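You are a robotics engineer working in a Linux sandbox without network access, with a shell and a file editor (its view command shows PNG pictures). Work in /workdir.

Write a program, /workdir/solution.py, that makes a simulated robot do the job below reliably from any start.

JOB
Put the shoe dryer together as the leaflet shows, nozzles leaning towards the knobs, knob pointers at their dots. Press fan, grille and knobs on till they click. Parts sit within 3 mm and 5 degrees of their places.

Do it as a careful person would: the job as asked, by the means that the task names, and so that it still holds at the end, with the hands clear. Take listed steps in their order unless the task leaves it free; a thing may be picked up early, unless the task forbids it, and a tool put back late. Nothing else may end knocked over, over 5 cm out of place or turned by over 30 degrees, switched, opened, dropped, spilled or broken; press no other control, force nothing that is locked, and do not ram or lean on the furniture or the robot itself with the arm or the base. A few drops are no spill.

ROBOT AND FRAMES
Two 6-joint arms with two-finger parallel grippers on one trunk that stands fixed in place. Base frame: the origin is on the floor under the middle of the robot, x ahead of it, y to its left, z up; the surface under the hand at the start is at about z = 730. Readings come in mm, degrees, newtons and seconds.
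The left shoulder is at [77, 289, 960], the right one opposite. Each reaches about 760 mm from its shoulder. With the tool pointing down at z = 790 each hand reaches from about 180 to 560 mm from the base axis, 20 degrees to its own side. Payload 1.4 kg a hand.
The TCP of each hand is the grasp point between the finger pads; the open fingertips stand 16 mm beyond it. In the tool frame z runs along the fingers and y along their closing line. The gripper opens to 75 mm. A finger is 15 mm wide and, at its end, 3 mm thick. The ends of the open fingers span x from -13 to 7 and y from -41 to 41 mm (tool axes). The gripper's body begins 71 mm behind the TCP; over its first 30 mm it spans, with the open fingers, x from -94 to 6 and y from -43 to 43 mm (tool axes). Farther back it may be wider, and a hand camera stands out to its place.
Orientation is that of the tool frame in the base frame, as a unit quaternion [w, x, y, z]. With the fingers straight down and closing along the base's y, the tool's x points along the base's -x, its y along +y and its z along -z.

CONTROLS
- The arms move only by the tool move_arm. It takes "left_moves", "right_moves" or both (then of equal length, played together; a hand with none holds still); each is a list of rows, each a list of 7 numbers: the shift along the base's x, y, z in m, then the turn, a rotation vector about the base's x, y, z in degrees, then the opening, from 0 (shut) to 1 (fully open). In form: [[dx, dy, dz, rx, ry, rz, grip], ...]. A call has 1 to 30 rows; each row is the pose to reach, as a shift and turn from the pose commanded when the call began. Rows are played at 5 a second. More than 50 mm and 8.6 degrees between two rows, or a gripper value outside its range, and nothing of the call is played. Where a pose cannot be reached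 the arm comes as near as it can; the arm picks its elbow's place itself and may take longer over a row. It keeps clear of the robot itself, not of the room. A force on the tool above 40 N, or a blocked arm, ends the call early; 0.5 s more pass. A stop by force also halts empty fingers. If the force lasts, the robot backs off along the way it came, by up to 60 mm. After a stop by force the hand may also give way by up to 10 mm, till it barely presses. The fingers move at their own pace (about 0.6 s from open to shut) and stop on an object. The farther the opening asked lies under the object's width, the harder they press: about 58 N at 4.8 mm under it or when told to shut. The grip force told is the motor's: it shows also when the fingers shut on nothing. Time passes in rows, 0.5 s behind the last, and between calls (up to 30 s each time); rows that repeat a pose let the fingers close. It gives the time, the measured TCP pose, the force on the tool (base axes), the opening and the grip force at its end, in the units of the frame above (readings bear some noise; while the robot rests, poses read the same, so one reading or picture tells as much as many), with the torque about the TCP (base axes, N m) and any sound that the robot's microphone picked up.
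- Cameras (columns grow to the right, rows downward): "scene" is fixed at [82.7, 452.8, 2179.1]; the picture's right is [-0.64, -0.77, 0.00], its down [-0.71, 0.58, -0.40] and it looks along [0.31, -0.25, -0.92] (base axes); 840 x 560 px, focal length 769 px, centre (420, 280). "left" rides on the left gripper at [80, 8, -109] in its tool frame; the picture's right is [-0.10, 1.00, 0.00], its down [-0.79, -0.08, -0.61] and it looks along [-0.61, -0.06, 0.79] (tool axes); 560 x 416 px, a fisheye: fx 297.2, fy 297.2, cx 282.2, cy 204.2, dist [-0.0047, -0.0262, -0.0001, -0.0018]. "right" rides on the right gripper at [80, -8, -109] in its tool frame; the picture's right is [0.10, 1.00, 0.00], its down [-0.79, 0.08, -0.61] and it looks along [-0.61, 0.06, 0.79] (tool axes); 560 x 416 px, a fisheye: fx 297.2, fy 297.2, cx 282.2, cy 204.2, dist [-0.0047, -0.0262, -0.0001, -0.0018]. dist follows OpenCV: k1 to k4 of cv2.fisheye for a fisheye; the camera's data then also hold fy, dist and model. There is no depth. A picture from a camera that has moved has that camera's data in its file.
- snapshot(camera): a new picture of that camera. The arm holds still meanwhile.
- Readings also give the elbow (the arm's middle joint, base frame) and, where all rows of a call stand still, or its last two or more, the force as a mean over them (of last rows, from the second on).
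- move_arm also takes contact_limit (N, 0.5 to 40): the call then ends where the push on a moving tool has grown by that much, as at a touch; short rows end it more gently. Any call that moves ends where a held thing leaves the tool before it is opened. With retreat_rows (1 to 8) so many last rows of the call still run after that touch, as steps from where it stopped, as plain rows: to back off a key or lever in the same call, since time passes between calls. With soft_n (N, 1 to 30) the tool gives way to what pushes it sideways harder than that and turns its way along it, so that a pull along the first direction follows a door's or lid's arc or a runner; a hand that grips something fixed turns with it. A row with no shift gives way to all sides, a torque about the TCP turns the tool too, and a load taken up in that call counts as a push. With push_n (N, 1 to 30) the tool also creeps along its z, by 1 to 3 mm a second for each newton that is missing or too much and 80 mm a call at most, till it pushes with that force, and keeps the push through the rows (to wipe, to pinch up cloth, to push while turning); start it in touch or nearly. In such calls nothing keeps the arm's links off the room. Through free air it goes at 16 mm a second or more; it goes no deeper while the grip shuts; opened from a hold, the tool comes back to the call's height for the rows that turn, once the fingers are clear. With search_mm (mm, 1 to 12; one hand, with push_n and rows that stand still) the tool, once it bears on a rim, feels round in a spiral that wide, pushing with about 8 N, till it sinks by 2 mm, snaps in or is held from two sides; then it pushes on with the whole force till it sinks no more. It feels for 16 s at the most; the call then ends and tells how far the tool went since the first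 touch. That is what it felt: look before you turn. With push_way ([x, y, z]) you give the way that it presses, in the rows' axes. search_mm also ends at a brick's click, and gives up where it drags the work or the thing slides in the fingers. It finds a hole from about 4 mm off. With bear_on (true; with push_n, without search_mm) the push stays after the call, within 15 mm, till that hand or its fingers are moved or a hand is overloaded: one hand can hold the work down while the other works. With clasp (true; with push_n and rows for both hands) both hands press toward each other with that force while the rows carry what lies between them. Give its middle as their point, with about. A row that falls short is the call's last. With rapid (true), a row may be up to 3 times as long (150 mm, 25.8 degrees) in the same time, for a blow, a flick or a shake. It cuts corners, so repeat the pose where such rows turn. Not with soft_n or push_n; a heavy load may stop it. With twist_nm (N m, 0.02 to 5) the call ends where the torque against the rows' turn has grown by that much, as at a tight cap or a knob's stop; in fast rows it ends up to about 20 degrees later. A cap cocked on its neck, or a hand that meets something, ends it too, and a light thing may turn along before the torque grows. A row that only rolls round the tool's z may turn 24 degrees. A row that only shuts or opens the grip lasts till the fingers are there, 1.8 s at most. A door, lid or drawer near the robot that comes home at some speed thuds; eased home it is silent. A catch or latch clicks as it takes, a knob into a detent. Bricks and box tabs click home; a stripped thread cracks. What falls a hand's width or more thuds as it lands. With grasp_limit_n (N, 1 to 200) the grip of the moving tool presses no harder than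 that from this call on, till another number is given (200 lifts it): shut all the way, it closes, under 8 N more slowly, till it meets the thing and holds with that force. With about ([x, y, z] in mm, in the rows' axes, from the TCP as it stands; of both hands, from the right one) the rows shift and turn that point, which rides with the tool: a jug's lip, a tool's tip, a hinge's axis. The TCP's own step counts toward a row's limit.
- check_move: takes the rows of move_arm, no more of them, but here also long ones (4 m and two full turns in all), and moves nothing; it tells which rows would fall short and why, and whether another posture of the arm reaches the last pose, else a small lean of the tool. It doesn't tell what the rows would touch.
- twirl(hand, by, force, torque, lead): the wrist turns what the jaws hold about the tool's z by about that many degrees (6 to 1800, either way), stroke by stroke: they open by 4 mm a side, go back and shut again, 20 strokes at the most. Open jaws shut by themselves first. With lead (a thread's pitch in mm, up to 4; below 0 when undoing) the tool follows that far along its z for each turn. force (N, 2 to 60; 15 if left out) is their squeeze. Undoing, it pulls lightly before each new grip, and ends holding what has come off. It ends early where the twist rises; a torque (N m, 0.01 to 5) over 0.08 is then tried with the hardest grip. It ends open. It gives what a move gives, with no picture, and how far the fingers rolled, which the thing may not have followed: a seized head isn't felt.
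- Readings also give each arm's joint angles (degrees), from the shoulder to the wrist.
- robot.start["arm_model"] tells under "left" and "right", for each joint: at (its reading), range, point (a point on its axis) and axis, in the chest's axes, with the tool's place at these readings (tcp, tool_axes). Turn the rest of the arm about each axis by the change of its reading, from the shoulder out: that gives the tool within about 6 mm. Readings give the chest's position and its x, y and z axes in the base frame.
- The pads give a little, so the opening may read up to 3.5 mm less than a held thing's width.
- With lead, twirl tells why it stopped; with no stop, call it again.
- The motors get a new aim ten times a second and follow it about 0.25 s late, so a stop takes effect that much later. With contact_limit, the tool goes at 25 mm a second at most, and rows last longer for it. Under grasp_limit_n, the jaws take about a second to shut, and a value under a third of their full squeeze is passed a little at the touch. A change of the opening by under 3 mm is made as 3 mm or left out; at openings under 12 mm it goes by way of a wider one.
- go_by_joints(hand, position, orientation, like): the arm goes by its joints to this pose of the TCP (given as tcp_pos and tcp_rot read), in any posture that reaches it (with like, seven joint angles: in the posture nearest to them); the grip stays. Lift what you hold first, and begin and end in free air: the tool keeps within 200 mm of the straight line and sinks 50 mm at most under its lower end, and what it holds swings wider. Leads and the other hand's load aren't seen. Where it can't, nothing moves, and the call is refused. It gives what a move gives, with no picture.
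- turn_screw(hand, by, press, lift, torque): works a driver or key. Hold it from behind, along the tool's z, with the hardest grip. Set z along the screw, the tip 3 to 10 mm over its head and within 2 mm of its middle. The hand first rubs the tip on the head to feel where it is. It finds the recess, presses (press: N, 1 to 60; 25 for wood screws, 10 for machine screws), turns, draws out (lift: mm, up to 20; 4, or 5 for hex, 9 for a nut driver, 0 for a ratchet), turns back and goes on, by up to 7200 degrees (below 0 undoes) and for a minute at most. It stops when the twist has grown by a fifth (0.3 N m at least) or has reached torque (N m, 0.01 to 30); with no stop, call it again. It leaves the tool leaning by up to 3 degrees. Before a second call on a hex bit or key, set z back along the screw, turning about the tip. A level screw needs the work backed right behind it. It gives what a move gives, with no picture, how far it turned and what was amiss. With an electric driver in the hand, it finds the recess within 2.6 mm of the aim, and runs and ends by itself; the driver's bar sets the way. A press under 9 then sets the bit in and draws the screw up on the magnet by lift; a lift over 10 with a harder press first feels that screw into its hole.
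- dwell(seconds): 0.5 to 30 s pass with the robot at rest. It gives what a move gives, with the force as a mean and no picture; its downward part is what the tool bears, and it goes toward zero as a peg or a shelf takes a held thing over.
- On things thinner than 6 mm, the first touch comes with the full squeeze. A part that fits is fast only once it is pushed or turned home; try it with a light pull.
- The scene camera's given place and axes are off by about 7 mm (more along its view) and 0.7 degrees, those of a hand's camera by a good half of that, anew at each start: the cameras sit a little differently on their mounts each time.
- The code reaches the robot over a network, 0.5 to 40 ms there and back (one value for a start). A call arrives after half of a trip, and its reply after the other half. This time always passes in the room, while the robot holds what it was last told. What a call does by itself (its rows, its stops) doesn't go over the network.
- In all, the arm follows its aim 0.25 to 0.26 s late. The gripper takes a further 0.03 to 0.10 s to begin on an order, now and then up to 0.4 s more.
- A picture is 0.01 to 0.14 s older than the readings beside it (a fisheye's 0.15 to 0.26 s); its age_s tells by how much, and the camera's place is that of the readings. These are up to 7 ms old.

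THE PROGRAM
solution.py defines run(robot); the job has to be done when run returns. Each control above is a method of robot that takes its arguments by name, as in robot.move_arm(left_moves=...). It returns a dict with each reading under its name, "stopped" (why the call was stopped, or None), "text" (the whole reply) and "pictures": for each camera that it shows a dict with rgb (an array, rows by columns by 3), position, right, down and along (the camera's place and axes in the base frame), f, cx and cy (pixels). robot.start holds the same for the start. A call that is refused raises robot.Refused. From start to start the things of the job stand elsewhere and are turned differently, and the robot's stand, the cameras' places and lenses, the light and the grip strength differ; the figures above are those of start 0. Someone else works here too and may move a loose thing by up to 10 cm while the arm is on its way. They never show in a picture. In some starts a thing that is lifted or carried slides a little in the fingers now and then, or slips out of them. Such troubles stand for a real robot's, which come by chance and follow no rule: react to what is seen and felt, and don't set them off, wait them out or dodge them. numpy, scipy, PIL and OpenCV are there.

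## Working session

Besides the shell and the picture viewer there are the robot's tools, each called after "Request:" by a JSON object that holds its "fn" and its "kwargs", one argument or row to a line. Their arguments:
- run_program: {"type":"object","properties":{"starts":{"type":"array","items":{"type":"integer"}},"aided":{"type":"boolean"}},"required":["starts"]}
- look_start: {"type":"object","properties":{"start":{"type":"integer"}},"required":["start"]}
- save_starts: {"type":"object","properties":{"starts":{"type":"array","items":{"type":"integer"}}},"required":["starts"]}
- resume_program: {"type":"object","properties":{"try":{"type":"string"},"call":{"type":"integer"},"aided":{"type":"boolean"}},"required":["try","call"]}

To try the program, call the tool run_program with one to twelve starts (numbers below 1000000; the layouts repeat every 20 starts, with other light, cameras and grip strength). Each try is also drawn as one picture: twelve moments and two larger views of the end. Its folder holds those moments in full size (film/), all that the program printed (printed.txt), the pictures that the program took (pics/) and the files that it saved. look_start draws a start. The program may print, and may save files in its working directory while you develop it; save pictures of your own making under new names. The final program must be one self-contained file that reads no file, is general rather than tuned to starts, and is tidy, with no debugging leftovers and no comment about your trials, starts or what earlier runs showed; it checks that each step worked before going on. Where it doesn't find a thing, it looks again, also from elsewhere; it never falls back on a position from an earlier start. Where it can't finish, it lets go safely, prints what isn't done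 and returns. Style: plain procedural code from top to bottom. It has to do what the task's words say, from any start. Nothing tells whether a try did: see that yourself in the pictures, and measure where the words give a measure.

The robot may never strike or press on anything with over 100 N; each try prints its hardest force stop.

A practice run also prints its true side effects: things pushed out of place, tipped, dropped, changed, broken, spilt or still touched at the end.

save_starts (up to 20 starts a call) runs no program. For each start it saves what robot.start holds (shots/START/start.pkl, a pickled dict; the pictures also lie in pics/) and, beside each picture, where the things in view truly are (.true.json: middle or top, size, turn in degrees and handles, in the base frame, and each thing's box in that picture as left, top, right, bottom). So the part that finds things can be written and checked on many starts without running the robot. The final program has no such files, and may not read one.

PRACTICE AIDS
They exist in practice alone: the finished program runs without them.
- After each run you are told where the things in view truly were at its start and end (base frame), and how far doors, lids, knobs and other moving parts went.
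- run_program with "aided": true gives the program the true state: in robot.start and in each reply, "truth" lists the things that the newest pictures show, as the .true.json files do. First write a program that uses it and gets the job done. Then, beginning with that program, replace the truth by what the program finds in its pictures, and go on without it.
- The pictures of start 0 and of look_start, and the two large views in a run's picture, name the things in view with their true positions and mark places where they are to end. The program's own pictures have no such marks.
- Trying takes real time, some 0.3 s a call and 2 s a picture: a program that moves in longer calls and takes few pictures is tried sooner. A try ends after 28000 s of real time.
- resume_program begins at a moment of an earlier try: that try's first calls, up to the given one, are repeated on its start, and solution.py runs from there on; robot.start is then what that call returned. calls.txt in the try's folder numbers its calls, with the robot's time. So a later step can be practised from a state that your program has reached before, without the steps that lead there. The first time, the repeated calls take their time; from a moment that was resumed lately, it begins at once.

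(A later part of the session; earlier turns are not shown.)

```bash
cd /workdir && cat src/m09_finding.py src/m04_arm.py
```

```text
# ---------------------------------------------------------------- keeping track of the parts

HOLDING = np.array([0.7, 0.5, 0.7, 0.5, 0.8, 0.5])
SLIPPING = np.array([4.0, 0.5, 5.0, 0.5, 7.0, 0.5])
TWISTING = np.array([0, 0, 0, 2.5, 0, 2.5])
ROCKING = np.array([1, 0.5, 1, 5, 2, 5])
ACROSS_SIGHT = 1.8


def note(*words):  # DBG
    pass  # DBG


def screens_of(world, part):
    return FIXTURES + loose_solids(world, [part])


def middle_of(part):
    return carry(part['pose'], SHAPES[part['kind']]['middle'])


def is_over_base(part, margin=0):
    return distance_to(BASE, middle_of(part) * [1, 1, 0]) <= margin


def missing_parts(world):
    kinds = [part['kind'] for part in world['parts']]
    return {kind: COUNTS.get(kind, 1) - kinds.count(kind) for kind in SHAPES if kinds.count(kind) < COUNTS.get(kind, 1)}


def forget(world, part):
    world['parts'] = [other for other in world['parts'] if other is not part]


def views_of_area(world, region, count, earlier=()):
    x, y = np.meshgrid(*(np.linspace(low, high, int((high - low) / 40) + 2) for low, high in region.T[:2]))
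    points = np.column_stack([x.ravel(), y.ravel(), np.full(x.size, -40)])
    points[distance_to(BASE, points) < 0, Z] = 10
    return look_from(world, choose_views(world, world['arms'], points, (260, 360), count, [view['pose'] for view in earlier]))


def views_of_part(world, part, count, earlier=()):
    points = carry(part['pose'], SHAPES[part['kind']]['inside'][:14])
    points[:, Z] = np.where(distance_to(BASE, points) < 1, 2, points[:, Z])
    arms = [arm for arm in world['arms'] if arm['held'] is None]
    return look_from(world, choose_views(world, arms, points, (200, 280), count, [view['pose'] for view in earlier], [part]))


def look_closer(world, part, views=()):
    """Look at a part from more sides and put its pose right. If it doesn't show there, it is forgotten."""
    views = list(views)
    for count in (3 - min(len(views), 1), 2):
        views += views_of_part(world, part, count, views)
        kinds = [kind for kind in missing_parts(world) if kind.endswith('duct') and part['kind'].endswith('duct')]
        guesses = [(kind, part['pose']) for kind in dict.fromkeys([part['kind']] + kinds)]
        finding = best_reading(views, guesses, screens_of(world, part), world['random']) if views else part
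        note('closer', views[-1] if views else None, finding['kind'], finding['pose'], gap(part['pose'], finding['pose']), finding['quality'], len(views))  # DBG
        if finding['quality'] > BEYOND_DOUBT:
            break
    if finding['quality'] > SURE_ENOUGH:
        part.update(finding)
        return True
    forget(world, part)
    return False


def add_parts(world, views, region):
    """Add the missing parts that the views show in a region, and make sure of the doubtful ones."""
    findings = find_parts(views, missing_parts(world), region, loose_solids(world), world['random'])
    for finding in findings:
        note('found', None, finding['kind'], None, middle_of(finding), finding['pose'][Z, Z], finding['quality'])  # DBG
        if finding['quality'] > BEYOND_DOUBT and finding['kind'] in missing_parts(world):
            world['parts'].append(finding)
    doubtful = [finding for finding in findings if finding['quality'] <= BEYOND_DOUBT]
    for k, finding in enumerate(doubtful):
        if finding['kind'] in missing_parts(world):
            world['parts'].append(finding)
            world['unseen'] += [body for other in doubtful[k + 1:] for body in moved(other['pose'], SHAPES[other['kind']]['solids'])]
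            look_closer(world, finding, showing(views, middle_of(finding))[:4])
            world['unseen'] = []


def look_on_base(world):
    """Search the base's top, where a grey part is hardly darker than a shadow."""
    region = BASE[0][:3, 3] * [1, 1, 0] + np.array([[-150, -205, -8], [150, 205, 75]])
    views = views_of_area(world, region + [[80, 80, 0], [-80, -80, 0]], 7)
    for view in views:
        label_hues(view, view['arm']['tint'], world['leaflet'], True)
    add_parts(world, views, region)


def look_for_missing(world, near=None):
    """Search for the missing parts: round a point, if one is given, on the base, and then on the whole table."""
    regions = [(WHOLE_TABLE, 14)] * 2
    if near is not None:
        regions.insert(0, (np.clip(near + np.array([[-170, -170, -999], [170, 170, 999]]), *WHOLE_TABLE), 7))
    views = []
    for k, (region, count) in enumerate(regions):
        if missing_parts(world) and k == 1:
            look_on_base(world)
        if missing_parts(world):
            views += views_of_area(world, region + [[50, 50, 0], [-50, -50, 0]], count, views)
            add_parts(world, views, region)


def find_again(world, part, views=()):
    """Find a part that isn't quite where it was thought to be."""
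    if not look_closer(world, part, views):
        look_for_missing(world, middle_of(part))


def survey(world):
    """Calibrate both arms against the base, and find the leaflet and the parts. False if the base doesn't show."""
    world['unseen'] = [solid(0, 0, 600, 900, TABLE, 50), solid(450, 330, 300, 330, TABLE, 330)]
    first, second = world['arms']
    for arm in world['arms']:
        follow(world, arm, [parking(arm)])
    if not find_kit(world, first):
        return False
    second['kit guess'] = inv(first['stand'])
    set_calibration(second, second['calibration'])
    if not find_kit(world, second):
        return False
    for arm in world['arms']:
        set_opening(world, arm, 0)
    views = views_of_area(world, np.array([[-190, -470], [290, 470]]), 22)
    for arm in world['arms']:
        own = ([view for view in views if view['arm'] is arm]
               or look_from(world, choose_views(world, [arm], np.array([[-50, 200.0 * arm['side'], BOARD]]), (260, 360), 4)))
        if not own:
            return False
        colour = np.median(np.vstack([board_colours(view) for view in own]), 0)
        arm['tint'] = colour / colour[1]
    for _ in range(2):
        for view in views:
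            label_hues(view, view['arm']['tint'], world['leaflet'])
        world['leaflet'] = world['leaflet'] or find_leaflet(views, world['random'])
    world['unseen'] = []
    add_parts(world, views, WHOLE_TABLE)
    look_for_missing(world)
    return True


def base_shift(world, arm):
    """The step by which a picture shows the base to be moved on its board; None if it doesn't tell."""
    view, screens, on_base = take_view(world, arm), robot_shelf(arm) + loose_solids(world), KIT_EDGES[:, Z] == 0
    fit_camera(view, (4, 2.5, 1.5), screens, KIT_EDGES[~on_base], MODEL_ERROR)
    fits = []
    for x, y, turn in np.vstack([np.zeros(3), world['random'].normal(0, [10, 10, 2], (100, 3))]):
        trial = dict(view, pose=shift(x, y) @ rot(Z, turn) @ view['pose'])
        _, matched, share = fit_camera(trial, (7, 5, 3, 2, 1.5), screens, KIT_EDGES[on_base], spread((15, 15, 0.3), (0.05, 0.05, 3)))
        fits.append((matched * (share > 0.35), view['pose'] @ inv(trial['pose'])))
        if matched > 25 and share > 0.7:
            break
    matched, change = max(fits, key=lambda fit: fit[0])
    note('base', None, arm['name'], None, gap(np.eye(4), change), matched, len(fits))  # DBG
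    return gap(np.eye(4), change) if matched > 20 else None


def check_base(world):
    """See whether the base was shifted and, if so, move all that goes with it."""
    points, steps = KIT_EDGES[KIT_EDGES[:, Z] == 0, :3][::5] + UP, []
    for arm, joints in in_short_order(choose_views(world, world['arms'], points, (230, 300), 4)):
        use_arm(world, arm)
        steps.append(base_shift(world, arm) if travel(world, arm, joints) else None)
    steps = [step for step in steps if step is not None]
    steps = [step for step in steps if norm(step - np.median(steps, 0)) < 1.5]
    x, y, *_, turn = np.mean(steps, 0) if len(steps) > 1 else np.zeros(6)
    change = shift(x, y) @ rot(Z, turn)
    if norm(carry(change, points) - points, axis=1).max() < 1.3:
        return
    note('BASE MOVED', None, len(steps), None, x, y, turn)  # DBG
    on_base = KIT_EDGES[:, Z] == 0
    KIT_EDGES[on_base] = np.hstack([carry(change, KIT_EDGES[on_base, :3]), KIT_EDGES[on_base, 3:] @ change[:3, :3].T])
    for body in [BASE] + HOLES + WELL_WALLS:
        body[0][:] = change @ body[0]
    for goal in [goal for _, places in world['steps'] for goal in places]:
        goal['pose'] = goal['rest'] = change @ goal['pose']
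    for part in world['parts']:
        if is_over_base(part):
            part['pose'] = change @ part['pose']


def check_part(world, arm, part):
    """Look at a part from where the hand is about to take it, and refine its pose. False if it is elsewhere."""
    view, before = look(world, arm), part['pose']
    prior = inv(inv(part['information'] + spread(10, 15)) + inv(spread(1, 1.5)))
    finding = match([view], part['kind'], before, screens_of(world, part), (4, 3, 2, 1.5), prior)
    note('check', view, part['kind'], finding['pose'], gap(before, finding['pose']), finding['fit'], finding['quality'])  # DBG
    just_found = part.pop('doubted', False)
    if finding['quality'] < 0.3:
        if not just_found:
            part['doubted'] = True
            find_again(world, part)
        return just_found
    part.update(pose=finding['pose'], information=finding['information'] + prior)
    if part['kind'].endswith('knob'):
        read_marks([view], part)
    return norm(gap(before, part['pose'])[3:]) < 10


def match_load(world, arm, view, in_hand, may_slip):
    """The finding of the held part, about as it is thought to sit in the hand or, with may_slip, farther from that."""
    kind, tool = arm['held']['kind'], view['pose'] @ inv(arm['mount'])
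    expected, pivot = tool @ in_hand, shift(*SHAPES[kind]['middle'])
    lever = np.eye(6)
    lever[:3, 3:] = np.radians(np.cross(np.eye(3), (in_hand @ pivot - PAD)[:3, 3])).T
    lever = np.kron(np.eye(2), tool[:3, :3]) @ lever
    scatter = lever @ np.diag(arm['play'] ** 2 + may_slip * SLIPPING ** 2) @ lever.T
    sight = unit((expected @ pivot - view['pose'])[:3, 3])
    scatter[:3, :3] += ACROSS_SIGHT ** 2 * (np.eye(3) - np.outer(sight, sight))
    count, reaches = (14, (9, 7, 5, 4, 3, 2, 1.5)) if may_slip else (4, (6, 4, 3, 2, 1.5))
    steps = np.vstack([np.zeros(6), world['random'].multivariate_normal(np.zeros(6), scatter, count)])
    tried = [match([view], kind, nudge(expected @ pivot, step) @ inv(pivot), screens_of(world, arm['held']), reaches,
                   inv(scatter), expected) for step in steps]
    for finding in tried:
        step = gap(expected @ pivot, finding['pose'] @ pivot)
        finding['quality'] -= 0.012 * step @ inv(scatter) @ step
    return best_of(tried)


def check_load(world, arm):
    """Look at the part in the fingers and refine how it is held, allowing for a slip, or for one that only seemed so.

    False if the part isn't made out.
    """
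    view, part = look(world, arm), arm['held']
    tool = view['pose'] @ inv(arm['mount'])
    best = best_of([match_load(world, arm, view, hold, False) for hold in [arm['in hand']] + arm['other holds']])
    swings = range(-120, 121, 20) if best['fit'] < 0.14 and not is_over_base(part, 30) else [0]
    slipped = [match_load(world, arm, view, PAD @ rot(Y, turn) @ inv(PAD) @ arm['in hand'], True) for turn in swings]
    slipped = best_of([dict(finding, quality=finding['quality'] - 0.08 * (turn != 0)) for finding, turn in zip(slipped, swings)])
    if slipped['quality'] > max(1.2 * best['quality'] + 0.1, 0.3):
        best, arm['other holds'] = slipped, arm['other holds'] or [arm['in hand']]
    view['load'] = tool, arm['in hand'], solids_near(screens_of(world, part), tool[:3, 3], 260), arm['play']  # DBG
    note('load', view, part['kind'], best['pose'], gap(arm['in hand'], inv(tool) @ best['pose']), best['fit'], best['quality'], 'SLIPPED' * (best is slipped), view['anchored'])  # DBG
    if best['fit'] > 0.15:
        part['pose'] = best['pose']
        arm['in hand'] = inv(tool) @ (read_marks([view], part, 0.5) if part['kind'].endswith('knob') else part)['pose']
    return best['fit'] > 0.11


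def is_off(part, pose, mm=2.5, degrees=4):
    """Whether the part is away from this pose, but for turns that leave it the same."""
    error = gap(pose @ shift(*SHAPES[part['kind']]['middle']), part['pose'] @ shift(*SHAPES[part['kind']]['middle']))
    period = SHAPES[part['kind']]['period']
    ahead = inv(pose) @ part['pose']
    twist = (np.degrees(np.arctan2(ahead[Y, X], ahead[X, X])) + period / 2) % period - period / 2
    return norm(error[:3]) > mm or max(angle_between(ahead[:3, Z], UP), abs(twist)) > degrees


def check_seat(world, part, goal, views):
    """Whether the views, or more from other sides, show the part at home in its place."""
    kind, screens = part['kind'], screens_of(world, part)
    for count, enough, lead in ((0, 0.5, 0.05), (2, 0.42, 0), (2, 0.35, -0.03)):
        views = views + (views_of_part(world, part, count, views) if count else [])
        home = match(views, kind, goal['pose'], screens, prior=spread((1, 1, 2.5), 1.5))
        rivals = [match(views, kind, shift(*world['random'].normal(0, 4, 2), z) @ goal['pose'], screens, (8, 6, 4, 3, 2, 1.5),
                        spread(6, 4), shift(z=z) @ goal['pose']) for z in np.arange(4, goal['depth'] + 3, 3.0)]
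        rivals = [rival for rival in rivals if is_off(rival, goal['pose'], 4, 8)]
        best = best_of([dict(home, quality=home['quality'] - lead)] + rivals)
        note('seat', views[-1], kind, home['pose'], gap(goal['pose'], home['pose']), home['fit'], home['quality'], 'rivals', [f['quality'] * 10 for f in rivals])  # DBG
        if home['quality'] > enough and not is_off(best, goal['pose']):
            part['pose'] = goal['pose']
            return True
    part['pose'] = best['pose']
    if not look_closer(world, part, views):
        look_for_missing(world, middle_of(part))
        return False
    if not all(is_off(part, goal['pose'] @ flip) for flip in look_alikes(kind)):
        part['pose'] = goal['pose']
    return part['pose'] is goal['pose']


def check_stack(world, socket):
    """Go down the stack on a socket till a part shows in its place; those above it count as loose again."""
    for goal in [goal for _, places in world['steps'] for goal in places][::-1]:
        if 'part' in goal and goal['depth'] == SPIGOT and norm(goal['pose'][:2, 3] - socket) < 40:
            part = goal['part']
            views = views_of_part(world, part, 1)
            if not views or check_seat(world, part, dict(goal, pose=part['pose']), views):
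                return
            note('UNSEATED', None, part['kind'], None, goal['pose'][:3, 3])  # DBG
            del goal['part'], part['fitted']
# ---------------------------------------------------------------- the arms

SIDES = {'left': 1, 'right': -1}
JOINT_LOW = np.array([-148, -88, 34, -88, -88, -118.0])
JOINT_HIGH = np.array([148, 118, 175, 88, 88, 118.0])
COLUMN = (60, 300, 960)
SHOULDER, UPPER_ARM, FOREARM, ELBOW_BEND, WRIST = 20, 264, 252.24, 13.76, 74
TCP = np.array([44, 0, 166.3])
FULL_OPENING = 75
DOWN = rot(Y, 180)
CALIBRATION_SPREAD = np.array([200, 200, 10, 0.5, 0.5, 3] + [3.0] * 6 + [4.0] * 3 + [0.35] * 3)
FINGER_ERROR = np.array([0.45, 0.25, 1.0])
MODEL_ERROR = inv(spread(0.6, 0.13))
STIFFNESS = np.radians([80, 80, 80, 10, 10, 10])
SLACK = np.array([0.2, 0.45, 0.5, 0.4, 0.2, 0.3])


def links(side, joints):
    """Poses of the elbow, the wrist's two joints and the TCP in the robot's frame."""
    a = np.moveaxis(np.asarray(joints, float), -1, 0)
    elbow = (shift(COLUMN[X], side * COLUMN[Y], COLUMN[Z]) @ rot(Z, a[0]) @ shift(x=SHOULDER)
             @ rot(Y, a[1]) @ shift(z=UPPER_ARM))
    wrist = elbow @ rot(Y, a[2] - ELBOW_BEND) @ shift(z=FOREARM)
    hand = wrist @ rot(Y, a[3] + ELBOW_BEND) @ shift(z=WRIST)
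    return elbow, wrist, hand, hand @ rot(X, a[4]) @ rot(Z, a[5]) @ shift(*TCP)


def tool_pose(arm, joints):
    """Where the tool truly is in the kit frame when the joints read so."""
    return arm['root'] @ links(arm['side'], joints + arm['offsets'])[-1]


def solve_joints(side, poses):
    """Joint angles for tool poses in the robot's frame; NaN where the arm is too short."""
    hand = poses[..., :3, 3] - poses[..., :3, :3] @ TCP - np.multiply(COLUMN, [1, side, 1])
    yaw = np.degrees(np.arctan2(hand[..., Y], hand[..., X]))
    local = rot(Z, -yaw) @ poses
    pitch = np.arctan2(local[..., X, Z], local[..., Z, Z]) % (2 * np.pi)
    swing = -np.degrees(np.arcsin(np.clip(local[..., Y, Z], -1, 1)))
    roll = np.degrees(np.arctan2(local[..., Y, X], local[..., Y, Y]))
    out = np.hypot(hand[..., X], hand[..., Y]) - SHOULDER - WRIST * np.sin(pitch)
    up = hand[..., Z] - WRIST * np.cos(pitch)
    cosine = (out ** 2 + up ** 2 - UPPER_ARM ** 2 - FOREARM ** 2) / (2 * UPPER_ARM * FOREARM)
    bend = np.arccos(np.where(np.abs(cosine) < 1, cosine, np.nan))
    lift = np.degrees(np.arctan2(out, up) - np.arctan2(FOREARM * np.sin(bend), UPPER_ARM + FOREARM * np.cos(bend)))
    elbow = np.degrees(bend) + ELBOW_BEND
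    return np.stack([yaw, lift, elbow, np.degrees(pitch) - lift - elbow, swing, roll], -1)


def joints_for(arm, poses):
    """The joint readings that put the tool at these kit-frame poses."""
    return solve_joints(arm['side'], inv(arm['root']) @ poses) - arm['offsets']


def joint_room(arm, poses):
    """Degrees left to the nearest limit, for the joints as read and as they truly stand; -99 out of reach."""
    both = np.stack([joints_for(arm, poses), solve_joints(arm['side'], inv(arm['stand']) @ poses)])
    return np.nan_to_num(np.minimum(both - JOINT_LOW, JOINT_HIGH - both).min((0, -1)), nan=-99)


def note_readings(world, reply):
    """Keep the readings; the joint angles are worked out from the tool's pose, which is read more finely."""
    for arm in world['arms']:
        hand, side = arm['name'], arm['side']
        q = reply[hand + '_joint angles']
        w, x, y, z = reply[hand + '_tcp_rot']
        coarse = np.array([-side * q[0], q[1], q[3], q[4], -side * (q[5] - 90), -side * q[6]])
        fine = solve_joints(side, frame(Rotation.from_quat([x, y, z, w]).as_matrix(), reply[hand + '_tcp_pos']))
        arm['joints'] = fine if np.abs(fine - coarse).max() < 2 else coarse
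        arm['width'] = reply[hand + '_gripper_width']
        arm['force'] = np.array(reply.get(hand + '_mean force', reply[hand + '_ft_force']))
    world['time'] = reply['time']
    return reply


def tool_now(arm):
    """The tool's pose, put right by what the arm's last picture showed."""
    return arm['drift'] @ tool_pose(arm, arm['joints'])


def joints_near(arm, poses):
    """As joints_for, for poses close to where the arm's last picture was taken."""
    return joints_for(arm, inv(arm['drift']) @ poses)


def camera_pose(picture):
    axes = np.transpose([picture['right'], picture['down'], picture['along']])
    return frame(Rotation.from_matrix(axes).as_matrix(), picture['position'])


def set_calibration(arm, values):
    arm['calibration'] = values
    arm['root'] = inv(nudge(arm['kit guess'], values[:6]))
    arm['offsets'] = values[6:12]
    arm['mount'] = nudge(arm['given mount'], values[12:])
    usual = np.array([-15 * arm['side'], 40, 80, 55, 0, 0])
    read = arm['root'] @ links(arm['side'], usual)[-1]
    arm['stand'] = shift(*gap(read, tool_pose(arm, usual))[:3]) @ arm['root']


def new_world(robot):
    world = {'robot': robot, 'arms': [{'name': hand, 'side': side} for hand, side in SIDES.items()], 'parts': [],
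             'unseen': [], 'leaflet': [], 'heard': [], 'random': np.random.default_rng(0), 'steps': leaflet_steps()}
    note_readings(world, robot.start)
    for arm in world['arms']:
        arm['given mount'] = inv(links(arm['side'], arm['joints'])[-1]) @ camera_pose(robot.start['pictures'][arm['name']])
        arm['aim'] = arm['joints']
        arm['kit guess'] = shift(470, 0, 730 - TABLE)
        arm['opening'], arm['sightings'], arm['held'], arm['drift'] = FULL_OPENING, [], None, np.eye(4)
        arm['tcp seen'] = []
        set_calibration(arm, np.zeros(18))
    return world


def calibrate(arm):
    """Fit the arm's place, joint offsets and camera mount to the camera poses found from the kit's edges."""
    joints, seen, weights = (np.array(column) for column in zip(*arm['sightings'][-60:]))

    def misfit(values):
        set_calibration(arm, values)
        errors = np.einsum('nij,nj->ni', weights, gap(tool_pose(arm, joints) @ arm['mount'], seen))
        errors /= (1 + np.sum(errors ** 2, 1, keepdims=True) / 25) ** 0.25
        fingers = [carry(arm['mount'], point) / FINGER_ERROR for point in arm['tcp seen']]
        return np.concatenate([errors.ravel(), *fingers, values / CALIBRATION_SPREAD])

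    set_calibration(arm, least_squares(misfit, arm['calibration'], x_scale=CALIBRATION_SPREAD, max_nfev=20).x)


def find_fingers(arm, views):
    """Learn where the camera sees the TCP, from the mean of pictures taken with the gripper open."""
    view, edges = dict(views[0], pose=arm['mount']), finger_edges(arm['width'])
    image = np.log(np.mean([view['rgb'] for view in views], (0, 3)) + 10).astype(np.float32)
    for reach in (8, 5, 3, 2):
        pixels, normals, slopes = edge_geometry(view, edges[:, :3], edges[:, 3:])
        offsets = np.arange(-reach - 1.25, reach + 1.3, 0.5)
        profile = sample(image, pixels[:, None] + offsets[:, None] * normals[:, None])
        offsets = (offsets[3:] + offsets[:-3]) / 2
        found, strength = best_peak(profile[:, :-3] - profile[:, 3:], offsets, np.exp(-0.5 * (offsets / reach) ** 2))
        rows, found = np.hstack([-slopes, 0 * slopes])[strength > 0.12], found[strength > 0.12]
        step, _ = robust_step(rows, found, reach / 4, spread(3, 1), gap(view['pose'], arm['mount']))
        view['pose'] = nudge(view['pose'], step)
    note('fingers', None, arm['name'], None, gap(arm['mount'], view['pose'])[:3], int(np.sum(np.abs(found - rows @ step) < 1)))  # DBG
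    if np.sum(np.abs(found - rows @ step) < 1) > len(edges) / 2:
        arm['tcp seen'] = [inv(view['pose'])[:3, 3]]
        calibrate(arm)


def play(world, arm, joint_path, go_on=False):
    """Send the arm through these joint readings, one row each. True if nothing stopped it.

    The rows count from where the arm stands, which cancels its sag; with go_on, from where it was last sent.
    """
    if not np.isfinite(joint_path).all():
        return False
    poses = links(arm['side'], np.vstack([arm['aim'] if go_on else arm['joints'], joint_path]))[-1]
    rows = [[*(step[:3] / 1000), *step[3:], arm['opening'] / FULL_OPENING] for step in gap(poses[0], poses[1:])]
    try:
        reply = note_readings(world, world['robot'].move_arm(**{arm['name'] + '_moves': np.round(rows, 6).tolist()}))
    except world['robot'].Refused as refusal:
        print('A move was refused:', refusal)
        return False
    note('STOP', None, arm['name'], None, reply['stopped'], tool_now(arm)[:3, 3], arm['force'], [l for l in reply['text'].split('\n') if 'reach' in l][:1]) if reply['stopped'] or 'out of reach' in reply['text'] else 0  # DBG
    arm['aim'] = arm['joints'] if reply['stopped'] else joint_path[-1]
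    world['heard'] += re.findall('heard: (.*)', reply['text'])
    return not reply['stopped'] and 'out of reach' not in reply['text']


def follow(world, arm, waypoints, pace=1.0):
    """Go through joint waypoints, easing in and out. True if nothing stopped the arm."""
    corners = np.vstack([arm['joints'], waypoints])
    fine = np.vstack([corners[:1]] + [np.linspace(a, b, 41)[1:] for a, b in zip(corners, corners[1:])])
    poses = links(arm['side'], fine)[-1]
    steps = gap(poses[:-1], poses[1:])
    effort = np.max([norm(steps[:, :3], axis=1) / 42, norm(steps[:, 3:], axis=1) / 7.5,
                     np.abs(np.diff(fine, axis=0)).max(1) / 9], 0)
    covered = np.concatenate([[0], np.cumsum(effort + 1e-9)]) / pace
    count = int(covered[-1] + 2)
    speeds = np.minimum(np.minimum(np.arange(count) + 1.0, np.arange(count, 0, -1.0) - 0.3), 2)
    marks = np.cumsum(speeds) / speeds.sum() * covered[-1]
    path = np.transpose([np.interp(marks, covered, fine[:, k]) for k in range(6)])
    path = np.vstack([path, path[-1], path[-1]])
    return all(play(world, arm, path[first:first + 30], first > 0) for first in range(0, len(path), 30))


def is_touching(arm):
    """Whether the force read is more than the joints' friction, which shows mostly sideways."""
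    return norm(arm['force'] * [1, 1, 1.6]) > 10


def settle(world, arm, pose, way=UP, within=0.5):
    """Bring the tool to rest at the pose from the side of way, so that each joint's friction acts alike each time.

    False if it meets something.
    """
    goal = joints_near(arm, pose)
    back = joints_near(arm, shift(*(6 * way)) @ pose) - goal
    back = np.copysign(np.maximum(np.abs(back), 2.5 * SLACK), back)
    for _ in range(4):
        if not is_touching(arm) and not play(world, arm, goal + np.outer([1, 1, 0.5, 0.15, 0], back)):
            return False
        if is_touching(arm):
            note('TOUCH', None, arm['name'], None, gap(tool_now(arm), pose), arm['force'])  # DBG
            play(world, arm, [arm['joints']] * 2, True)
            return False
        error = gap(tool_now(arm), pose)
        if norm(np.cross(error[:3], way)) < within and abs(error[:3] @ way) < 2 * within and norm(error[3:]) < within:
            break
    arm['aim'] = arm['joints'] - SLACK * np.sign(back)
    return True


def straight(world, arm, pose, step=10.0):
    """Move the tool along a straight line, so many mm a row. True if nothing stopped it."""
    start = tool_now(arm)
    way = gap(start, pose)
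    count = min(int(max(norm(way[:3]) / step, norm(way[3:]) / 3)) + 1, 29)
    shares = np.append(np.arange(1, count + 1) / count, 1)
    return play(world, arm, joints_near(arm, np.array([nudge(start, way * share) for share in shares])))


def leaning(arm, joints, force, point):
    """How far past these joint readings the arm is to be sent to put a force (N) on a kit-frame point."""
    tool = tool_pose(arm, joints)
    speeds = carry(tool_pose(arm, joints + 0.01 * np.eye(6)) @ inv(tool), [point])[:, 0] - point
    return speeds @ force / 1000 / np.radians(0.01) / STIFFNESS


def set_opening(world, arm, opening):
    arm['opening'] = float(np.clip(opening, 0, FULL_OPENING))
    return play(world, arm, [arm['aim']] * 2, True)


def take_view(world, arm):
    """A picture from the arm's camera, posed by the arm's calibration."""
    picture = world['robot'].snapshot(camera=arm['name'])['pictures'][arm['name']]
    joints = solve_joints(arm['side'], camera_pose(picture) @ inv(arm['given mount']))
    joints = joints if np.abs(joints - arm['joints']).max() < 2 else arm['joints']
    tool = tool_pose(arm, joints)
    view = {'rgb': cv2.GaussianBlur(picture['rgb'].astype(np.float32), (0, 0), 0.6), 'pose': tool @ arm['mount'],
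            'focal': np.array([picture['f'], picture['fy']]), 'centre': np.array([picture['cx'], picture['cy']]),
            'dist': picture['dist'], 'joints': joints}
    view['open'] = open_area(view, tool, arm['width'])
    return view


def anchor(arm, view, reaches, screens):
    """Fit the view to the kit's edges and, if they match, learn from it. True if they did."""
    expected = view['pose']
    information, matched, share = fit_camera(view, reaches, screens)
    if matched < 40 or share < 0.4:
        view['pose'] = expected
        return False
    weights = np.linalg.cholesky(inv(inv(information + spread(15, 4)) + MODEL_ERROR)).T
    arm['sightings'].append((view['joints'], view['pose'], weights))
    calibrate(arm)
    expected = tool_pose(arm, view['joints']) @ arm['mount']
    step = np.linalg.solve(information + inv(MODEL_ERROR), information @ gap(expected, view['pose']))
    view['pose'] = nudge(expected, step)
    return True
```

```bash
cd /workdir && cat src/m08_planning.py; cat tmp/dry_a.txt tmp/dry_b.txt
```

```text
# ---------------------------------------------------------------- ways to hold the parts

BACK_OFF, LIFT = 36, 32
TIP, TIP_HALF = 16, 5.8
PAD = shift(z=8)
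HAND_CAMERA = (80, 0, -109)
ALL_ROUND = range(-180, 180, 5)


def grasps_at(seat, yaws, pitches, depths):
    """Tool poses about a seat on the part: the fingertips go so deep past it; pitch lowers the camera's side."""
    return [seat @ rot(Z, yaw) @ rot(Y, -pitch) @ DOWN @ shift(z=depth - TIP)
            for yaw in yaws for pitch in pitches for depth in depths]


def post_grasps(floor, top):
    """Grasps all round a post, with the fingertips just above the floor that it stands on."""
    poses = []
    for pitch in range(-45, 56, 5):
        tips = floor + 1 + TIP_HALF * abs(np.sin(np.radians(pitch)))
        depth = (top - tips) / 2 / np.cos(np.radians(pitch))
        poses += grasps_at(shift(z=(top + tips) / 2), range(0, 360, 15), [pitch], [depth])
    return poses


def stem_grasps(seats, depths=(-3, 9), yaws=range(0, 360, 90), pitches=ALL_ROUND):
    return [pose for seat in seats for pose in grasps_at(seat, yaws, pitches, depths)]


def finger_contact(points, grasp):
    """The openings to meet the points and to pass them, how wide the pads bear, and how far back they are clear."""
    x, y, z = carry(inv(grasp), points).T
    front, back, inner = (np.interp(-z, -FINGER_Z, sizes) for sizes in (FINGER_FRONT, FINGER_BACK, FINGER_INNER))
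    outside = np.max([z - TIP, x - front, back - x], 0)
    halves, centres, spans = [], [], []
    for side in (1, -1):
        reach = np.where(outside < 0, side * y - inner, -99)
        patch = np.column_stack([x, z])[reach > reach.max() - 0.6]
        halves.append(reach.max())
        centres.append(patch.mean(0))
        spans.append(np.sqrt(patch.var(0).sum()))
    sound = min(halves) > 4 and np.ptp(halves) < 2 and norm(centres[0] - centres[1]) < 6 and centres[0][1] > -8
    between = outside < 0.5
    return sum(halves), 2 * np.abs(y[between]).max(initial=0) + 13, min(spans) * sound, TIP + 16 - z[between].min(initial=0)


def hidden_share(points, grasp, width):
    """How much of a held part lies in line with the gripper, seen from the hand's camera."""
    front, back, inner, outer = (np.interp([-11, -2, 8, 20, 35, 55], -FINGER_Z, sizes)
                                 for sizes in (FINGER_FRONT, FINGER_BACK, FINGER_INNER, FINGER_OUTER))
    levels = (16, 6, -3, -13, -27, -44, -68)
    fingers = [solid((front[k] + back[k]) / 2, side * (width + inner[k] + outer[k]) / 2, (front[k] - back[k]) / 2,
                     (outer[k] - inner[k]) / 2, levels[k + 1], levels[k]) for k in range(6) for side in (1, -1)]
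    eye, plate = np.array(HAND_CAMERA), solid(-43, 0, 51, 50, -84, -53)
    return hidden(eye, eye + 2 * (carry(inv(grasp), points) - eye), fingers + [plate], 2).mean()


def nozzle_costs(table):
    """What makes a nozzle hard to fit: a slanted hand, one that hides it, and pads on its bend, where it rocks."""
    shares = np.array([hidden_share(SHAPES['nozzle']['inside'], *hold) for hold in zip(table['poses'], table['width'])])
    rocking = (np.abs(table['poses'][:, Y, Y]) < 0.5) * np.interp(table['width'], [20, 26], [1, 2])
    return table['slant'] ** 2 + 5 * np.maximum(shares - 0.3, 0) + rocking


def grasp_table(kind, poses, symmetry):
    """Arrays of the sound grasps; those alike but for a turn that leaves the part the same are of one family."""
    shape, poses = SHAPES[kind], np.array(poses)
    turns = rot(Z, np.arange(0, 360, symmetry))[:, None] @ poses
    plain = turns[np.argmax(turns[..., :2, Y] @ [0.97, 0.11] + 0.01 * turns[..., :2, X] @ [0.9, 0.1], 0), np.arange(len(poses))]
    _, first, family = np.unique(np.round(plain.reshape(-1, 16), 2) + 0.0, axis=0, return_index=True, return_inverse=True)
    width, gape, span, back = np.array([finger_contact(shape['skin'], pose) for pose in poses[first]])[family].T
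    keep = (span > 1.5) & (gape < 62) & (sphere_clearance(poses, HAND_SPHERES, shape['solids']) > 4)
    sight = unit(carry(poses, [HAND_CAMERA])[:, 0] - shape['middle'])
    end_on = kind.endswith('duct') * np.maximum(1 - norm(sight[:, :2], axis=1) / 0.42, 0)
    table = {'poses': poses, 'width': width, 'gape': np.ceil(gape / 3) * 3, 'family': family,
             'back': np.maximum(back, BACK_OFF), 'slant': angle_between(poses[:, :3, Z], -UP) / 90,
             'cost': np.log(6.5 / np.clip(span, 1, 6.5)) + back / 150 + 1.5 * end_on}
    table = {name: column[keep] for name, column in table.items()}
    return dict(table, awkward=table['slant'] ** 2 + (nozzle_costs(table) if kind == 'nozzle' else 0))


def all_grasps():
    seats = {kind: [shift(z=z) for z in (8, *np.linspace(31, length - 10, count))]
             for kind, length, count in (('long duct', 103, 5), ('short duct', 78, 4))}
    stem, head = [shift(z=8), shift(z=29)], [shift(x, 0, z) @ rot(Y, -lean) for x, z, lean, *_ in NOZZLE_SECTIONS[2:5]]
    nozzle = (stem_grasps(head) + stem_grasps(stem, yaws=(0, 180))
              + stem_grasps(stem, yaws=(90, 270), pitches=range(55, 306, 5)))
    knob = grasps_at(shift(z=10), range(0, 360, 15), range(-140, 141, 10), (3.5, 6.5))
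    poses = {'fan wheel': (post_grasps(14, 25), 15), 'dust filter': (post_grasps(3.2, 13.7), 15),
             'grille': (post_grasps(12.5, 27), 15), 'heat knob': (knob, 360), 'timer knob': (knob, 360),
             'cartridge': (stem_grasps([shift(z=z) for z in (14, 27, 37)], (0, 3.5, 8)), 180),
             'long duct': (stem_grasps(seats['long duct']), 180), 'short duct': (stem_grasps(seats['short duct']), 180),
             'nozzle': (nozzle, 360)}
    return {kind: grasp_table(kind, *entry) for kind, entry in poses.items()}


GRASPS = all_grasps()
SKEWS = [(np.hypot(1.5 * tilt, twist), PAD @ rot(X, tilt) @ rot(Z, twist) @ inv(PAD))
         for tilt in (0, -10, 10, -20, 20) for twist in (0, -14, 14, -28, 28)]


def is_risky(kind, skew):
    """Whether a part may spring out of fingers that close on it so far askew."""
    return skew > (32 if kind.endswith('duct') else 21)


def gape_for(table, skew):
    return np.minimum(table['gape'] + 3 * (skew // 7), FULL_OPENING)


def lift_from(pose):
    """How far a part is to be raised from this pose to come free."""
    return max(LIFT, 16 - pose[Z, 3]) if distance_to(BASE, pose[:3, 3]) < 0 else LIFT


def grasp_costs(arm, kind, pose, solids, skew=SKEWS[0], among=True):
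    """For each grasp of a part at this pose: how tight it is for the arm, from 0 up; infinite if it can't be made."""
    table, own = GRASPS[kind], moved(pose, SHAPES[kind]['solids'])
    tools, gapes = pose @ table['poses'] @ skew[1], gape_for(table, skew[0])
    stations = np.stack([tools, shift(z=lift_from(pose)) @ tools]
                        + [tools @ shift(z=-share * table['back']) for share in (1, 0.3, 0.65)])
    use = np.flatnonzero((tools[:, Z, Z] < 0.3) & among)
    room = joint_room(arm, stations[:3, use]).min(0)
    use, ease = use[room > 2], (np.minimum(room[room > 2], 20) / 20) ** 0.5
    for station in stations[:3]:
        hand = arm_clearance(arm, joints_for(arm, station[use]), HAND_SPHERES, solids, 20)
        use, ease = use[hand > 2], np.minimum(ease, (np.abs(hand) / 20) ** 0.6)[hand > 2]
    solids = around(solids, pose[:3, 3])
    for gape in np.unique(gapes[use]):
        fingers, alike = gripper_spheres(gape)[:-len(HAND_SPHERES)], gapes[use] == gape
        for station in stations:
            tips = sphere_clearance(station[use[alike]], fingers, solids + (own if skew[0] else []), 6)
            ease[alike] = np.minimum(ease[alike], (np.maximum(tips - 0.3, 0) / 5.7) ** 0.35)
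            alike &= ease > 0
    costs = np.full(len(tools), np.inf)
    costs[use[ease > 0]] = skew[0] / 25 + 2 * is_risky(kind, skew[0]) - np.log(ease[ease > 0])
    return costs


def rough_costs(arm, kind, pose, among):
    """A quick lower bound of grasp_costs, from the arm's reach alone."""
    costs = np.full(len(among), np.inf)
    room = joint_room(arm, pose @ GRASPS[kind]['poses'][among])
    costs[among] = np.where(room > 2, -0.5 * np.log(np.clip(room, 2, 20) / 20), np.inf)
    return costs


# ---------------------------------------------------------------- the places

def place(pose, depth=0, clicks=False, cost=0.0, rest=None, neck=0):
    """Where a part is put, how far it goes in there, and how long a narrow way leads to that.

    rest is where it lies once it is let go.
    """
    return {'pose': pose, 'depth': depth, 'clicks': clicks, 'cost': cost, 'neck': neck, 'rest': pose if rest is None else rest}


def leaflet_steps():
    """The leaflet's steps in their order: a kind of part and its places."""
    rear, front = SOCKETS[:2], SOCKETS[2:]
    return [('fan wheel', [place(shift(WELL_X, 0, -38.5), 13.5, True, neck=15)]),
            ('dust filter', [place(shift(WELL_X, 0, -10), 10)]),
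            ('grille', [place(shift(WELL_X, 0, -5.8), 5.8, True)]),
            ('cartridge', [place(shift(*at, -28), 28) for at in SLOTS]),
            ('heat knob', [place(shift(*SHAFTS['heat knob'], 0.5), 9.5, True)]),
            ('timer knob', [place(shift(*SHAFTS['timer knob'], 0.5), 9.5, True)]),
            ('long duct', [place(shift(*at, -SPIGOT), SPIGOT) for at in SOCKETS]),
            ('short duct', [place(shift(*at, 103 - 2 * SPIGOT), SPIGOT) for at in rear]),
            ('nozzle', [place(shift(*at, 181 - 3 * SPIGOT), SPIGOT) for at in rear]
             + [place(shift(*at, 103 - 2 * SPIGOT), SPIGOT) for at in front])]


def resting_ways(kind):
    """How a part may be set down: its turn as it is let go, its turn at rest, the cost, and how far it might get away."""
    upright, flat, on_edge = np.eye(4), rot(X, 90), rot(Y, 90)
    if kind.endswith('duct'):
        return [(upright, upright, 0.3, 110), (flat, flat, 0.1, 0), (on_edge, on_edge, 0, 0)]
    if kind.endswith('knob'):
        turns = [rot(Z, yaw) for yaw in range(0, 360, 90)]
        return ([(upright, upright, 0, 0)] + [(rot(Y, 35) @ turn, turn, 0.4, 0) for turn in turns]
                + [(on_edge @ turn, on_edge @ turn, 0.8, 110) for turn in turns])
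    if kind == 'nozzle':
        return [(rot(Y, -69), rot(Y, -69), 0.2, 0)] + [(rot(X, side * tilt), rot(X, side * 90), cost, stray) for side in (1, -1)
                                                       for tilt, cost, stray in ((90, 0.7, 0), (58, 1.3, 90), (35, 1.9, 100))]
    return [(upright, upright, 0.2, 0)] + [(flat, flat, 0, 0)] * (kind == 'cartridge')


def set_down(kind, turn):
    """The pose of a part so turned, with its middle over the origin and its lowest point on the board."""
    points = carry(turn, SHAPES[kind]['skin'])
    return shift(*-(points.min(0) + points.max(0))[:2] / 2, BOARD - points[:, Z].min()) @ turn


def spare_places(kind, solids, random):
    """Places on the board and in its holders where a part can be put down to take a new grip."""
    x, y = np.mgrid[-165:100:15, -360:361:15].reshape(2, -1)
    spots = np.column_stack([x, y, 0 * x + BOARD + 10])
    room = np.min([distance_to(body, spots) for body in solids if not any(body is ground for ground in GROUND)], 0)
    room, chosen, places = np.minimum(room, 75) + random.random(len(room)), [], []
    while len(chosen) < 10 and room.max() > 28:
        chosen.append(spots[room.argmax()])
        room[norm(spots - chosen[-1], axis=1) < 70] = 0
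    yaws = [0] if kind in ('fan wheel', 'dust filter', 'grille') else range(0, 360, 30)
    for put, rest, cost, stray in resting_ways(kind):
        put, rest, points = set_down(kind, put), set_down(kind, rest), SHAPES[kind]['skin']
        foot = points[carry(put, points)[:, Z] < BOARD + 0.5].mean(0)
        put = shift(*(carry(rest, foot) - carry(put, foot))[:2]) @ put
        places += [place(at @ put, cost=cost, rest=at @ rest) for x, y, _ in chosen
                   for at in shift(max(x, TABLE_FRONT + stray), y) @ rot(Z, np.array(yaws) + random.uniform(0, 30))]
    if kind.endswith('duct') or kind == 'nozzle':
        places += [place(shift(*at, HOLDER_TOP - SPIGOT) @ rot(Z, yaw), SPIGOT, cost=0.2) for at in HOLDERS for yaw in (0, 180)]
    return places


# ---------------------------------------------------------------- planning the moves

def has_room(kind, spot, solids):
    """Whether a part can be lowered into a spare place without meeting anything."""
    poses = shift(z=np.array([spot['depth'] + 6.0, 40, 60])) @ spot['pose']
    poses = np.concatenate([poses, [shift(z=spot['depth'] + 6) @ spot['rest']]])
    return sphere_clearance(poses, SHAPES[kind]['spheres'], solids).min() > 4


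def likeness(pose, poses):
    """From 0 to 1: how much each of the tool poses is like the one."""
    away = gap(pose, poses)
    return np.exp(-(norm(away[:, :3], axis=1) / 25) ** 2 - (norm(away[:, 3:], axis=1) / 20) ** 2)


def taking_costs(world, part, skews, solids):
    """For each arm and grasp: the cost of taking the part where it is, and the skew that gives it."""
    table = GRASPS[part['kind']]
    costs = np.full((len(world['arms']), len(skews), len(table['poses'])), np.inf)
    for k, arm in enumerate(world['arms']):
        if arm['held'] is part:
            away = gap(inv(arm['in hand']) @ PAD, table['poses'] @ PAD)
            away = norm(away[:, :3], axis=1) / 4 + norm(away[:, 3:], axis=1) / 4
            costs[k, 0] = np.where(away < away.min() + 1.5, away - away.min(), np.inf)
        elif not any(other['held'] is part for other in world['arms']):
            costs[k] = [grasp_costs(arm, part['kind'], part['pose'], solids[k], skew) for skew in skews]
        for tool in part.get('missed by ' + arm['name'], []):
            costs[k] += 2.5 * likeness(tool, part['pose'] @ table['poses'])
    return costs.min(1), costs.argmin(1)


def finishing_costs(world, kind, goal, solids):
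    """For each arm and grasp: the cost of fitting the part with it; more if it failed before or hides a pointer."""
    table = GRASPS[kind]
    costs = np.array([grasp_costs(arm, kind, goal['pose'], solids[k]) for k, arm in enumerate(world['arms'])])
    for k, arm in enumerate(world['arms']):
        if kind.endswith('knob'):
            eyes = (table['poses'] @ arm['mount'])[:, :3, 3] - [0, 0, KNOB_OUTLINE[1][1]]
            costs[k] += 8 * np.maximum(0.6 - unit(eyes)[:, Z], 0)
        for grasp in goal.get('missed by ' + arm['name'], []):
            costs[k] += 0.4 + 1.5 * np.exp(-(norm(gap(grasp, table['poses'])[:, 3:], axis=1) / 35) ** 2)
    return costs + table['awkward'] + goal['clicks'] * np.maximum(4.5 * table['slant'] - 1.3, 0) ** 2


def family_least(table, costs):
    """For each grasp, the least of the costs (last axis) within its family."""
    least = np.full((table['family'].max() + 1,) + costs.shape[:-1], np.inf)
    np.minimum.at(least, table['family'], np.moveaxis(costs, -1, 0))
    return np.moveaxis(least[table['family']], 0, -1)


def cheapest_chain(table, taking, putting, finishing, aside):
    """The cheapest chain of moves from station 0 to the goal, as its cost and (arm, grasp, station, grasp) of each.

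    taking and putting hold costs by station, arm and grasp; the goal counts as station 0 of putting.
    """
    onward, layers = np.where(np.arange(len(taking)) == 0, 0, np.inf), []
    putting = np.concatenate([finishing[None], putting[1:]])
    for moves_before in (3, 2, 1, 0):
        onward[0] = np.inf if aside and not moves_before else 0
        ends = putting + onward[:, None, None]
        totals = taking + 1 + table['cost'] + family_least(table, ends.min(0))
        layers.append((ends, totals))
        onward = totals.min((1, 2))
    station, chain = 0, []
    for ends, totals in layers[::-1]:
        arm, grasp = np.unravel_index(totals[station].argmin(), totals.shape[1:])
        kin = np.where(table['family'] == table['family'][grasp], ends[:, arm], np.inf)
        station, partner = np.unravel_index(kin.argmin(), kin.shape)
        chain.append((arm, grasp, station, partner))
        if station == 0:
            break
    return onward[0], chain


def plan_moves(world, part, goal, thorough, aside=False, later=(), without=()):
    """The cost of getting a part to its goal, and the first move; thorough also tries skewed grasps and new grips.

    aside: the first move is to a spare place. later: solids that will be in the way after the first move.
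    """
    kind, arms, table = part['kind'], world['arms'], dict(GRASPS[part['kind']])
    for grasp in part.get('bad grasps', []):
        table['cost'] = table['cost'] + 1.5 * likeness(grasp, table['poses'])
    solids = [obstacles(world, arm, [part, *without]) for arm in arms]
    spots = [goal] + (spare_places(kind, solids[0] + list(later), world['random']) if thorough else [])
    skews = SKEWS if thorough else SKEWS[:1]
    taking, putting = np.full((2, len(spots), len(arms), len(table['poses'])), np.inf, np.float32)
    taking[0], skew_of = taking_costs(world, part, skews, solids)
    if np.isinf(taking[0]).all():
        return np.inf, None
    finishing, clear = finishing_costs(world, kind, goal, solids), {}
    for n, spot in list(enumerate(spots))[1:]:
        spot['cost'] += 0.4 * part.get('detours', 0)
        for costs, pose in ((putting, spot['pose']), (taking, spot['rest'])):
            key = np.round(pose[Z], 1).tobytes()
            if key not in clear:
                clear[key] = sphere_clearance(shift(*-pose[:2, 3]) @ pose @ table['poses'], gripper_spheres(45), GROUND) > 0
            same = costs is taking and spot['rest'] is spot['pose']
            costs[n] = putting[n] if same else [rough_costs(arm, kind, pose, clear[key]) for arm in arms]
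        putting[n] += spot['cost']
    checked = {0}
    while True:
        cost, chain = cheapest_chain(table, taking, putting, finishing, aside)
        unchecked = {station for _, _, station, _ in chain} - checked
        if not np.isfinite(cost) or len(checked) > 120:
            return np.inf, None
        if not unchecked:
            break
        for n in unchecked:
            checked.add(n)
            for k, arm in enumerate(arms):
                for costs, pose, more in ((putting, spots[n]['pose'], []), (taking, spots[n]['rest'], list(later))):
                    among = np.isfinite(costs[n, k]) & has_room(kind, spots[n], solids[k] + list(later))
                    costs[n, k] = grasp_costs(arm, kind, pose, solids[k] + more, among=among)
            putting[n] += spots[n]['cost']
    k, grasp, station, partner = chain[0]
    turn = table['poses'][partner] @ inv(table['poses'][grasp])
    skew, skewing = skews[skew_of[k, grasp]]
    return cost, {'part': part, 'arm': arms[k], 'goal': goal, 'last': station == 0, 'cost': cost, 'skewing': skewing, 'skew': skew,
                  'chain': [(k, g, spots[n]) for k, g, n, _ in chain], 'checked': len(checked), 'slant': table['slant'][grasp] * 90,  # DBG
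                  'grasp': table['poses'][grasp], 'last grasp': table['poses'][partner], 'width': table['width'][grasp],
                  'gape': gape_for(table, skew)[grasp], 'back': table['back'][grasp], 'room': table['gape'][grasp],
                  'to': dict(spots[station], pose=spots[station]['pose'] @ turn, rest=spots[station]['rest'] @ turn)}


def cost_to_take(world, part, pose, skews, more_solids=(), without=()):
    solids = [obstacles(world, arm, [part, *without]) + list(more_solids) for arm in world['arms']]
    return np.min(taking_costs(world, dict(part, pose=pose), skews, solids)[0] + GRASPS[part['kind']]['cost'])


def pressing_tools(part, random, count=3000):
    """Random tool poses with the tips of the shut fingers on top of the part."""
    points = carry(part['pose'], SHAPES[part['kind']]['skin'])
    top = points[points[:, Z] > points[:, Z].max() - 3]
    _, sizes, axes = np.linalg.svd(top - top.mean(0), full_matrices=False)
    tips = top.mean(0) + np.outer(random.uniform(-1, 1, count), axes[0] * sizes[0] / np.sqrt(len(top)))
    turns = (rot(Z, random.uniform(0, 360, count)) @ rot(Y, 180 - random.uniform(0, 62, count))
             @ rot(Z, random.uniform(0, 360, count)))
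    tips[:, Z] = top[:, Z].max() + np.abs(turns[:, Z, :2]) @ [TIP_HALF, FINGER_OUTER[0]]
    return shift(*tips.T) @ turns @ shift(z=-TIP)


def free_slides(world, part):
    """The shifts by which a part can slide over the ground, at most brushing what stands there."""
    solids, steps = obstacles(world, world['arms'][0], [part]), []
    on_board = distance_to(GROUND[1], middle_of(part) * [1, 1, 0] + UP * BOARD) <= 0
    limits = np.add(BOARD_HALF, -10 if on_board else (130, 60))
    lengths = np.arange(0, 321, 5)
    for way in rot(Z, np.arange(0, 360, 10))[:, :3, X]:
        path = shift(*np.outer(lengths, way).T + 3 * UP[:, None]) @ part['pose']
        room = sphere_clearance(path, SHAPES[part['kind']]['spheres'], solids)
        free = np.minimum.accumulate(room) > min(room[0], 0) - 3
        steps += [length * way for length in (20, 40, 70, 105, 150, 220, 320) if free[length // 5]
                  and np.all(np.abs((middle_of(part) + length * way)[:2] - BOARD_MIDDLE) < limits)]
    return steps


def sliding_tool(world, part, step):
    """The arm and the tool's pose that slide a part most easily by this shift; None if no arm can."""
    ways = []
    for arm in world['arms']:
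        tools, solids = pressing_tools(part, world['random']), obstacles(world, arm, [part])
        ease = 1 - 0.5 * norm(tools[:, :2, Z], axis=1)
        for offset in (*np.outer(np.linspace(0, 1, 7), step), LIFT * UP, step + LIFT * UP):
            room = joint_room(arm, shift(*offset) @ tools)
            tools, ease = tools[room > 3], np.minimum(ease, room / 20)[room > 3]
            room = arm_clearance(arm, joints_for(arm, shift(*offset) @ tools), gripper_spheres(0), solids)
            tools, ease = tools[room > 3], np.minimum(ease, room / 12)[room > 3]
        ways += [(ease.max(), arm, tools[ease.argmax()])] if len(tools) else []
    return max(ways, key=lambda way: way[0])[1:] if ways else None


def plan_slide(world, part, goal, to_beat=np.inf):
    """How to slide a part, with a fingertip on its top, towards where it can be fitted at less than this cost; or None."""
    steps = free_slides(world, part)
    for skews in (SKEWS[:1], [skew for skew in SKEWS if skew[0] < 22])[:1 + np.isinf(to_beat)]:
        costs = [cost_to_take(world, part, shift(*step) @ part['pose'], skews) + norm(step) / 150 for step in steps]
        for k in np.argsort(costs)[:min(np.isfinite(costs).sum(), 8)]:
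            if plan_moves(world, dict(part, pose=shift(*steps[k]) @ part['pose']), goal, True, without=[part])[0] < to_beat:
                for step in np.outer([1, 0.6, 0.35, 0.2], steps[k]):
                    way = sliding_tool(world, part, step) if norm(step) > 19 else None
                    if way is not None:
                        return {'part': part, 'arm': way[0], 'tool': way[1], 'step': step}
    return None


def safer(world, move):
    """The move or, if its grasp is a risky one, a slide that spares it."""
    if move is None or not is_risky(move['part']['kind'], move['skew']) or move['part'].get('slides', 0) > 1:
        return move
    return plan_slide(world, move['part'], move['goal'], move['cost'] - 2) or move
```

```bash
cd /workdir && sleep 560; cat tmp/dry_a.txt tmp/dry_b.txt
```

```text
0 [499.  -9.] EARLY SLIDE:l[-39.4 6.9] EARLY SLIDE:r[-0.0 -220.0] EARLY lo:rs32/120> fa:r du:r gr:l ca:l ca:l he:l ti:r lo:l lo:ls30/120> lo:r/55 lo:l lo:r/70 sh:l sh:r no:r/130> no:r> no:l/55 no:rs21/61 no:r no:r   114
1 [449.  41.] fa:r du:r gr:l ca:l ca:l he:l ti:r lo:l/105> lo:l/50 lo:l/110> lo:l/60 lo:l lo:l sh:l sh:l no:r/65 no:r/70> no:r> no:r> no:r> no:r no:rs21> no:r/51 no:r   104
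2 [399. -59.] EARLY SLIDE:r[25.7 30.6] fa:r du:r gr:r ca:l ca:l he:r ti:l lo:l lo:l/130> lo:r/60 lo:l/130> lo:r lo:l/105> lo:r/60> lo:r sh:l sh:r no:rs41/130> no:r/72 no:r no:r no:r   176
3 [499.  -9.] fa:r du:r gr:l ca:l ca:l he:l ti:r/90> ti:r lo:l/85> lo:l/55 lo:ls14/130> lo:r/55 lo:l lo:l/105> lo:l/50 sh:l sh:l/65 no:r> no:l/55 no:r> no:r/58 no:rs14> no:rs21> no:r no:r   104
10 [449.  41.] EARLY SLIDE:r[-105.0 0.0] fa:r> fa:r du:r gr:l ca:l ca:l he:l ti:l lo:l/85> lo:l lo:l/50 lo:l lo:l/120> lo:r/55 sh:l/120> sh:r/65 sh:r/55 no:r> no:l/55 no:r> no:r> no:r no:l/85> no:r> no:r no:r   122
11 [449.  -9.] fa:r du:r gr:l ca:l ca:r he:l ti:l EARLY no:rs21/95> lo:l lo:l/115> lo:r lo:l lo:l/80 sh:l sh:l/55 no:l> no:r> no:l> no:l no:r no:l no:r   123
12 [549. -59.] EARLY lo:rs28/75> EARLY SLIDE:l[-23.9 65.8] EARLY SLIDE:l[-9.1 51.7] EARLY SLIDE:l[-6.9 39.4] EARLY no:rs21> fa:r du:r gr:r ca:l/55 ca:l> ca:r he:r ti:r lo:l/105> lo:l/50 lo:r lo:l lo:l/90 sh:l/140> sh:l/130> sh:r/70 sh:r/55 no:rs15/135> no:r/58 no:rs15 no:r/55> no:r no:r/58   114
13 [449.  -9.] fa:r du:r gr:l ca:l ca:l he:r ti:r lo:l lo:l/100> lo:r/60 lo:l lo:l/120> lo:l/55 sh:l sh:r/50 no:rs15> no:l/55 no:r no:r/110> no:l> no:l no:r   79
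14 [499.  41.] fa:l du:r gr:l ca:l ca:r he:l ti:l lo:l lo:l/115> lo:r/55 lo:l lo:l/105> lo:l/55 sh:l sh:ls30/110> sh:r/55 no:r/59> no:l/55 no:r> no:r/58 no:r/68> no:l/55 no:r   86
15 [449. -59.] EARLY lo:r> fa:r du:r gr:r ca:l ca:l he:l ti:r lo:l lo:ls14/65 lo:l lo:r sh:l sh:l/125> sh:r/55 no:r/55> no:r/100> no:r no:r/58 no:r no:r   52
```

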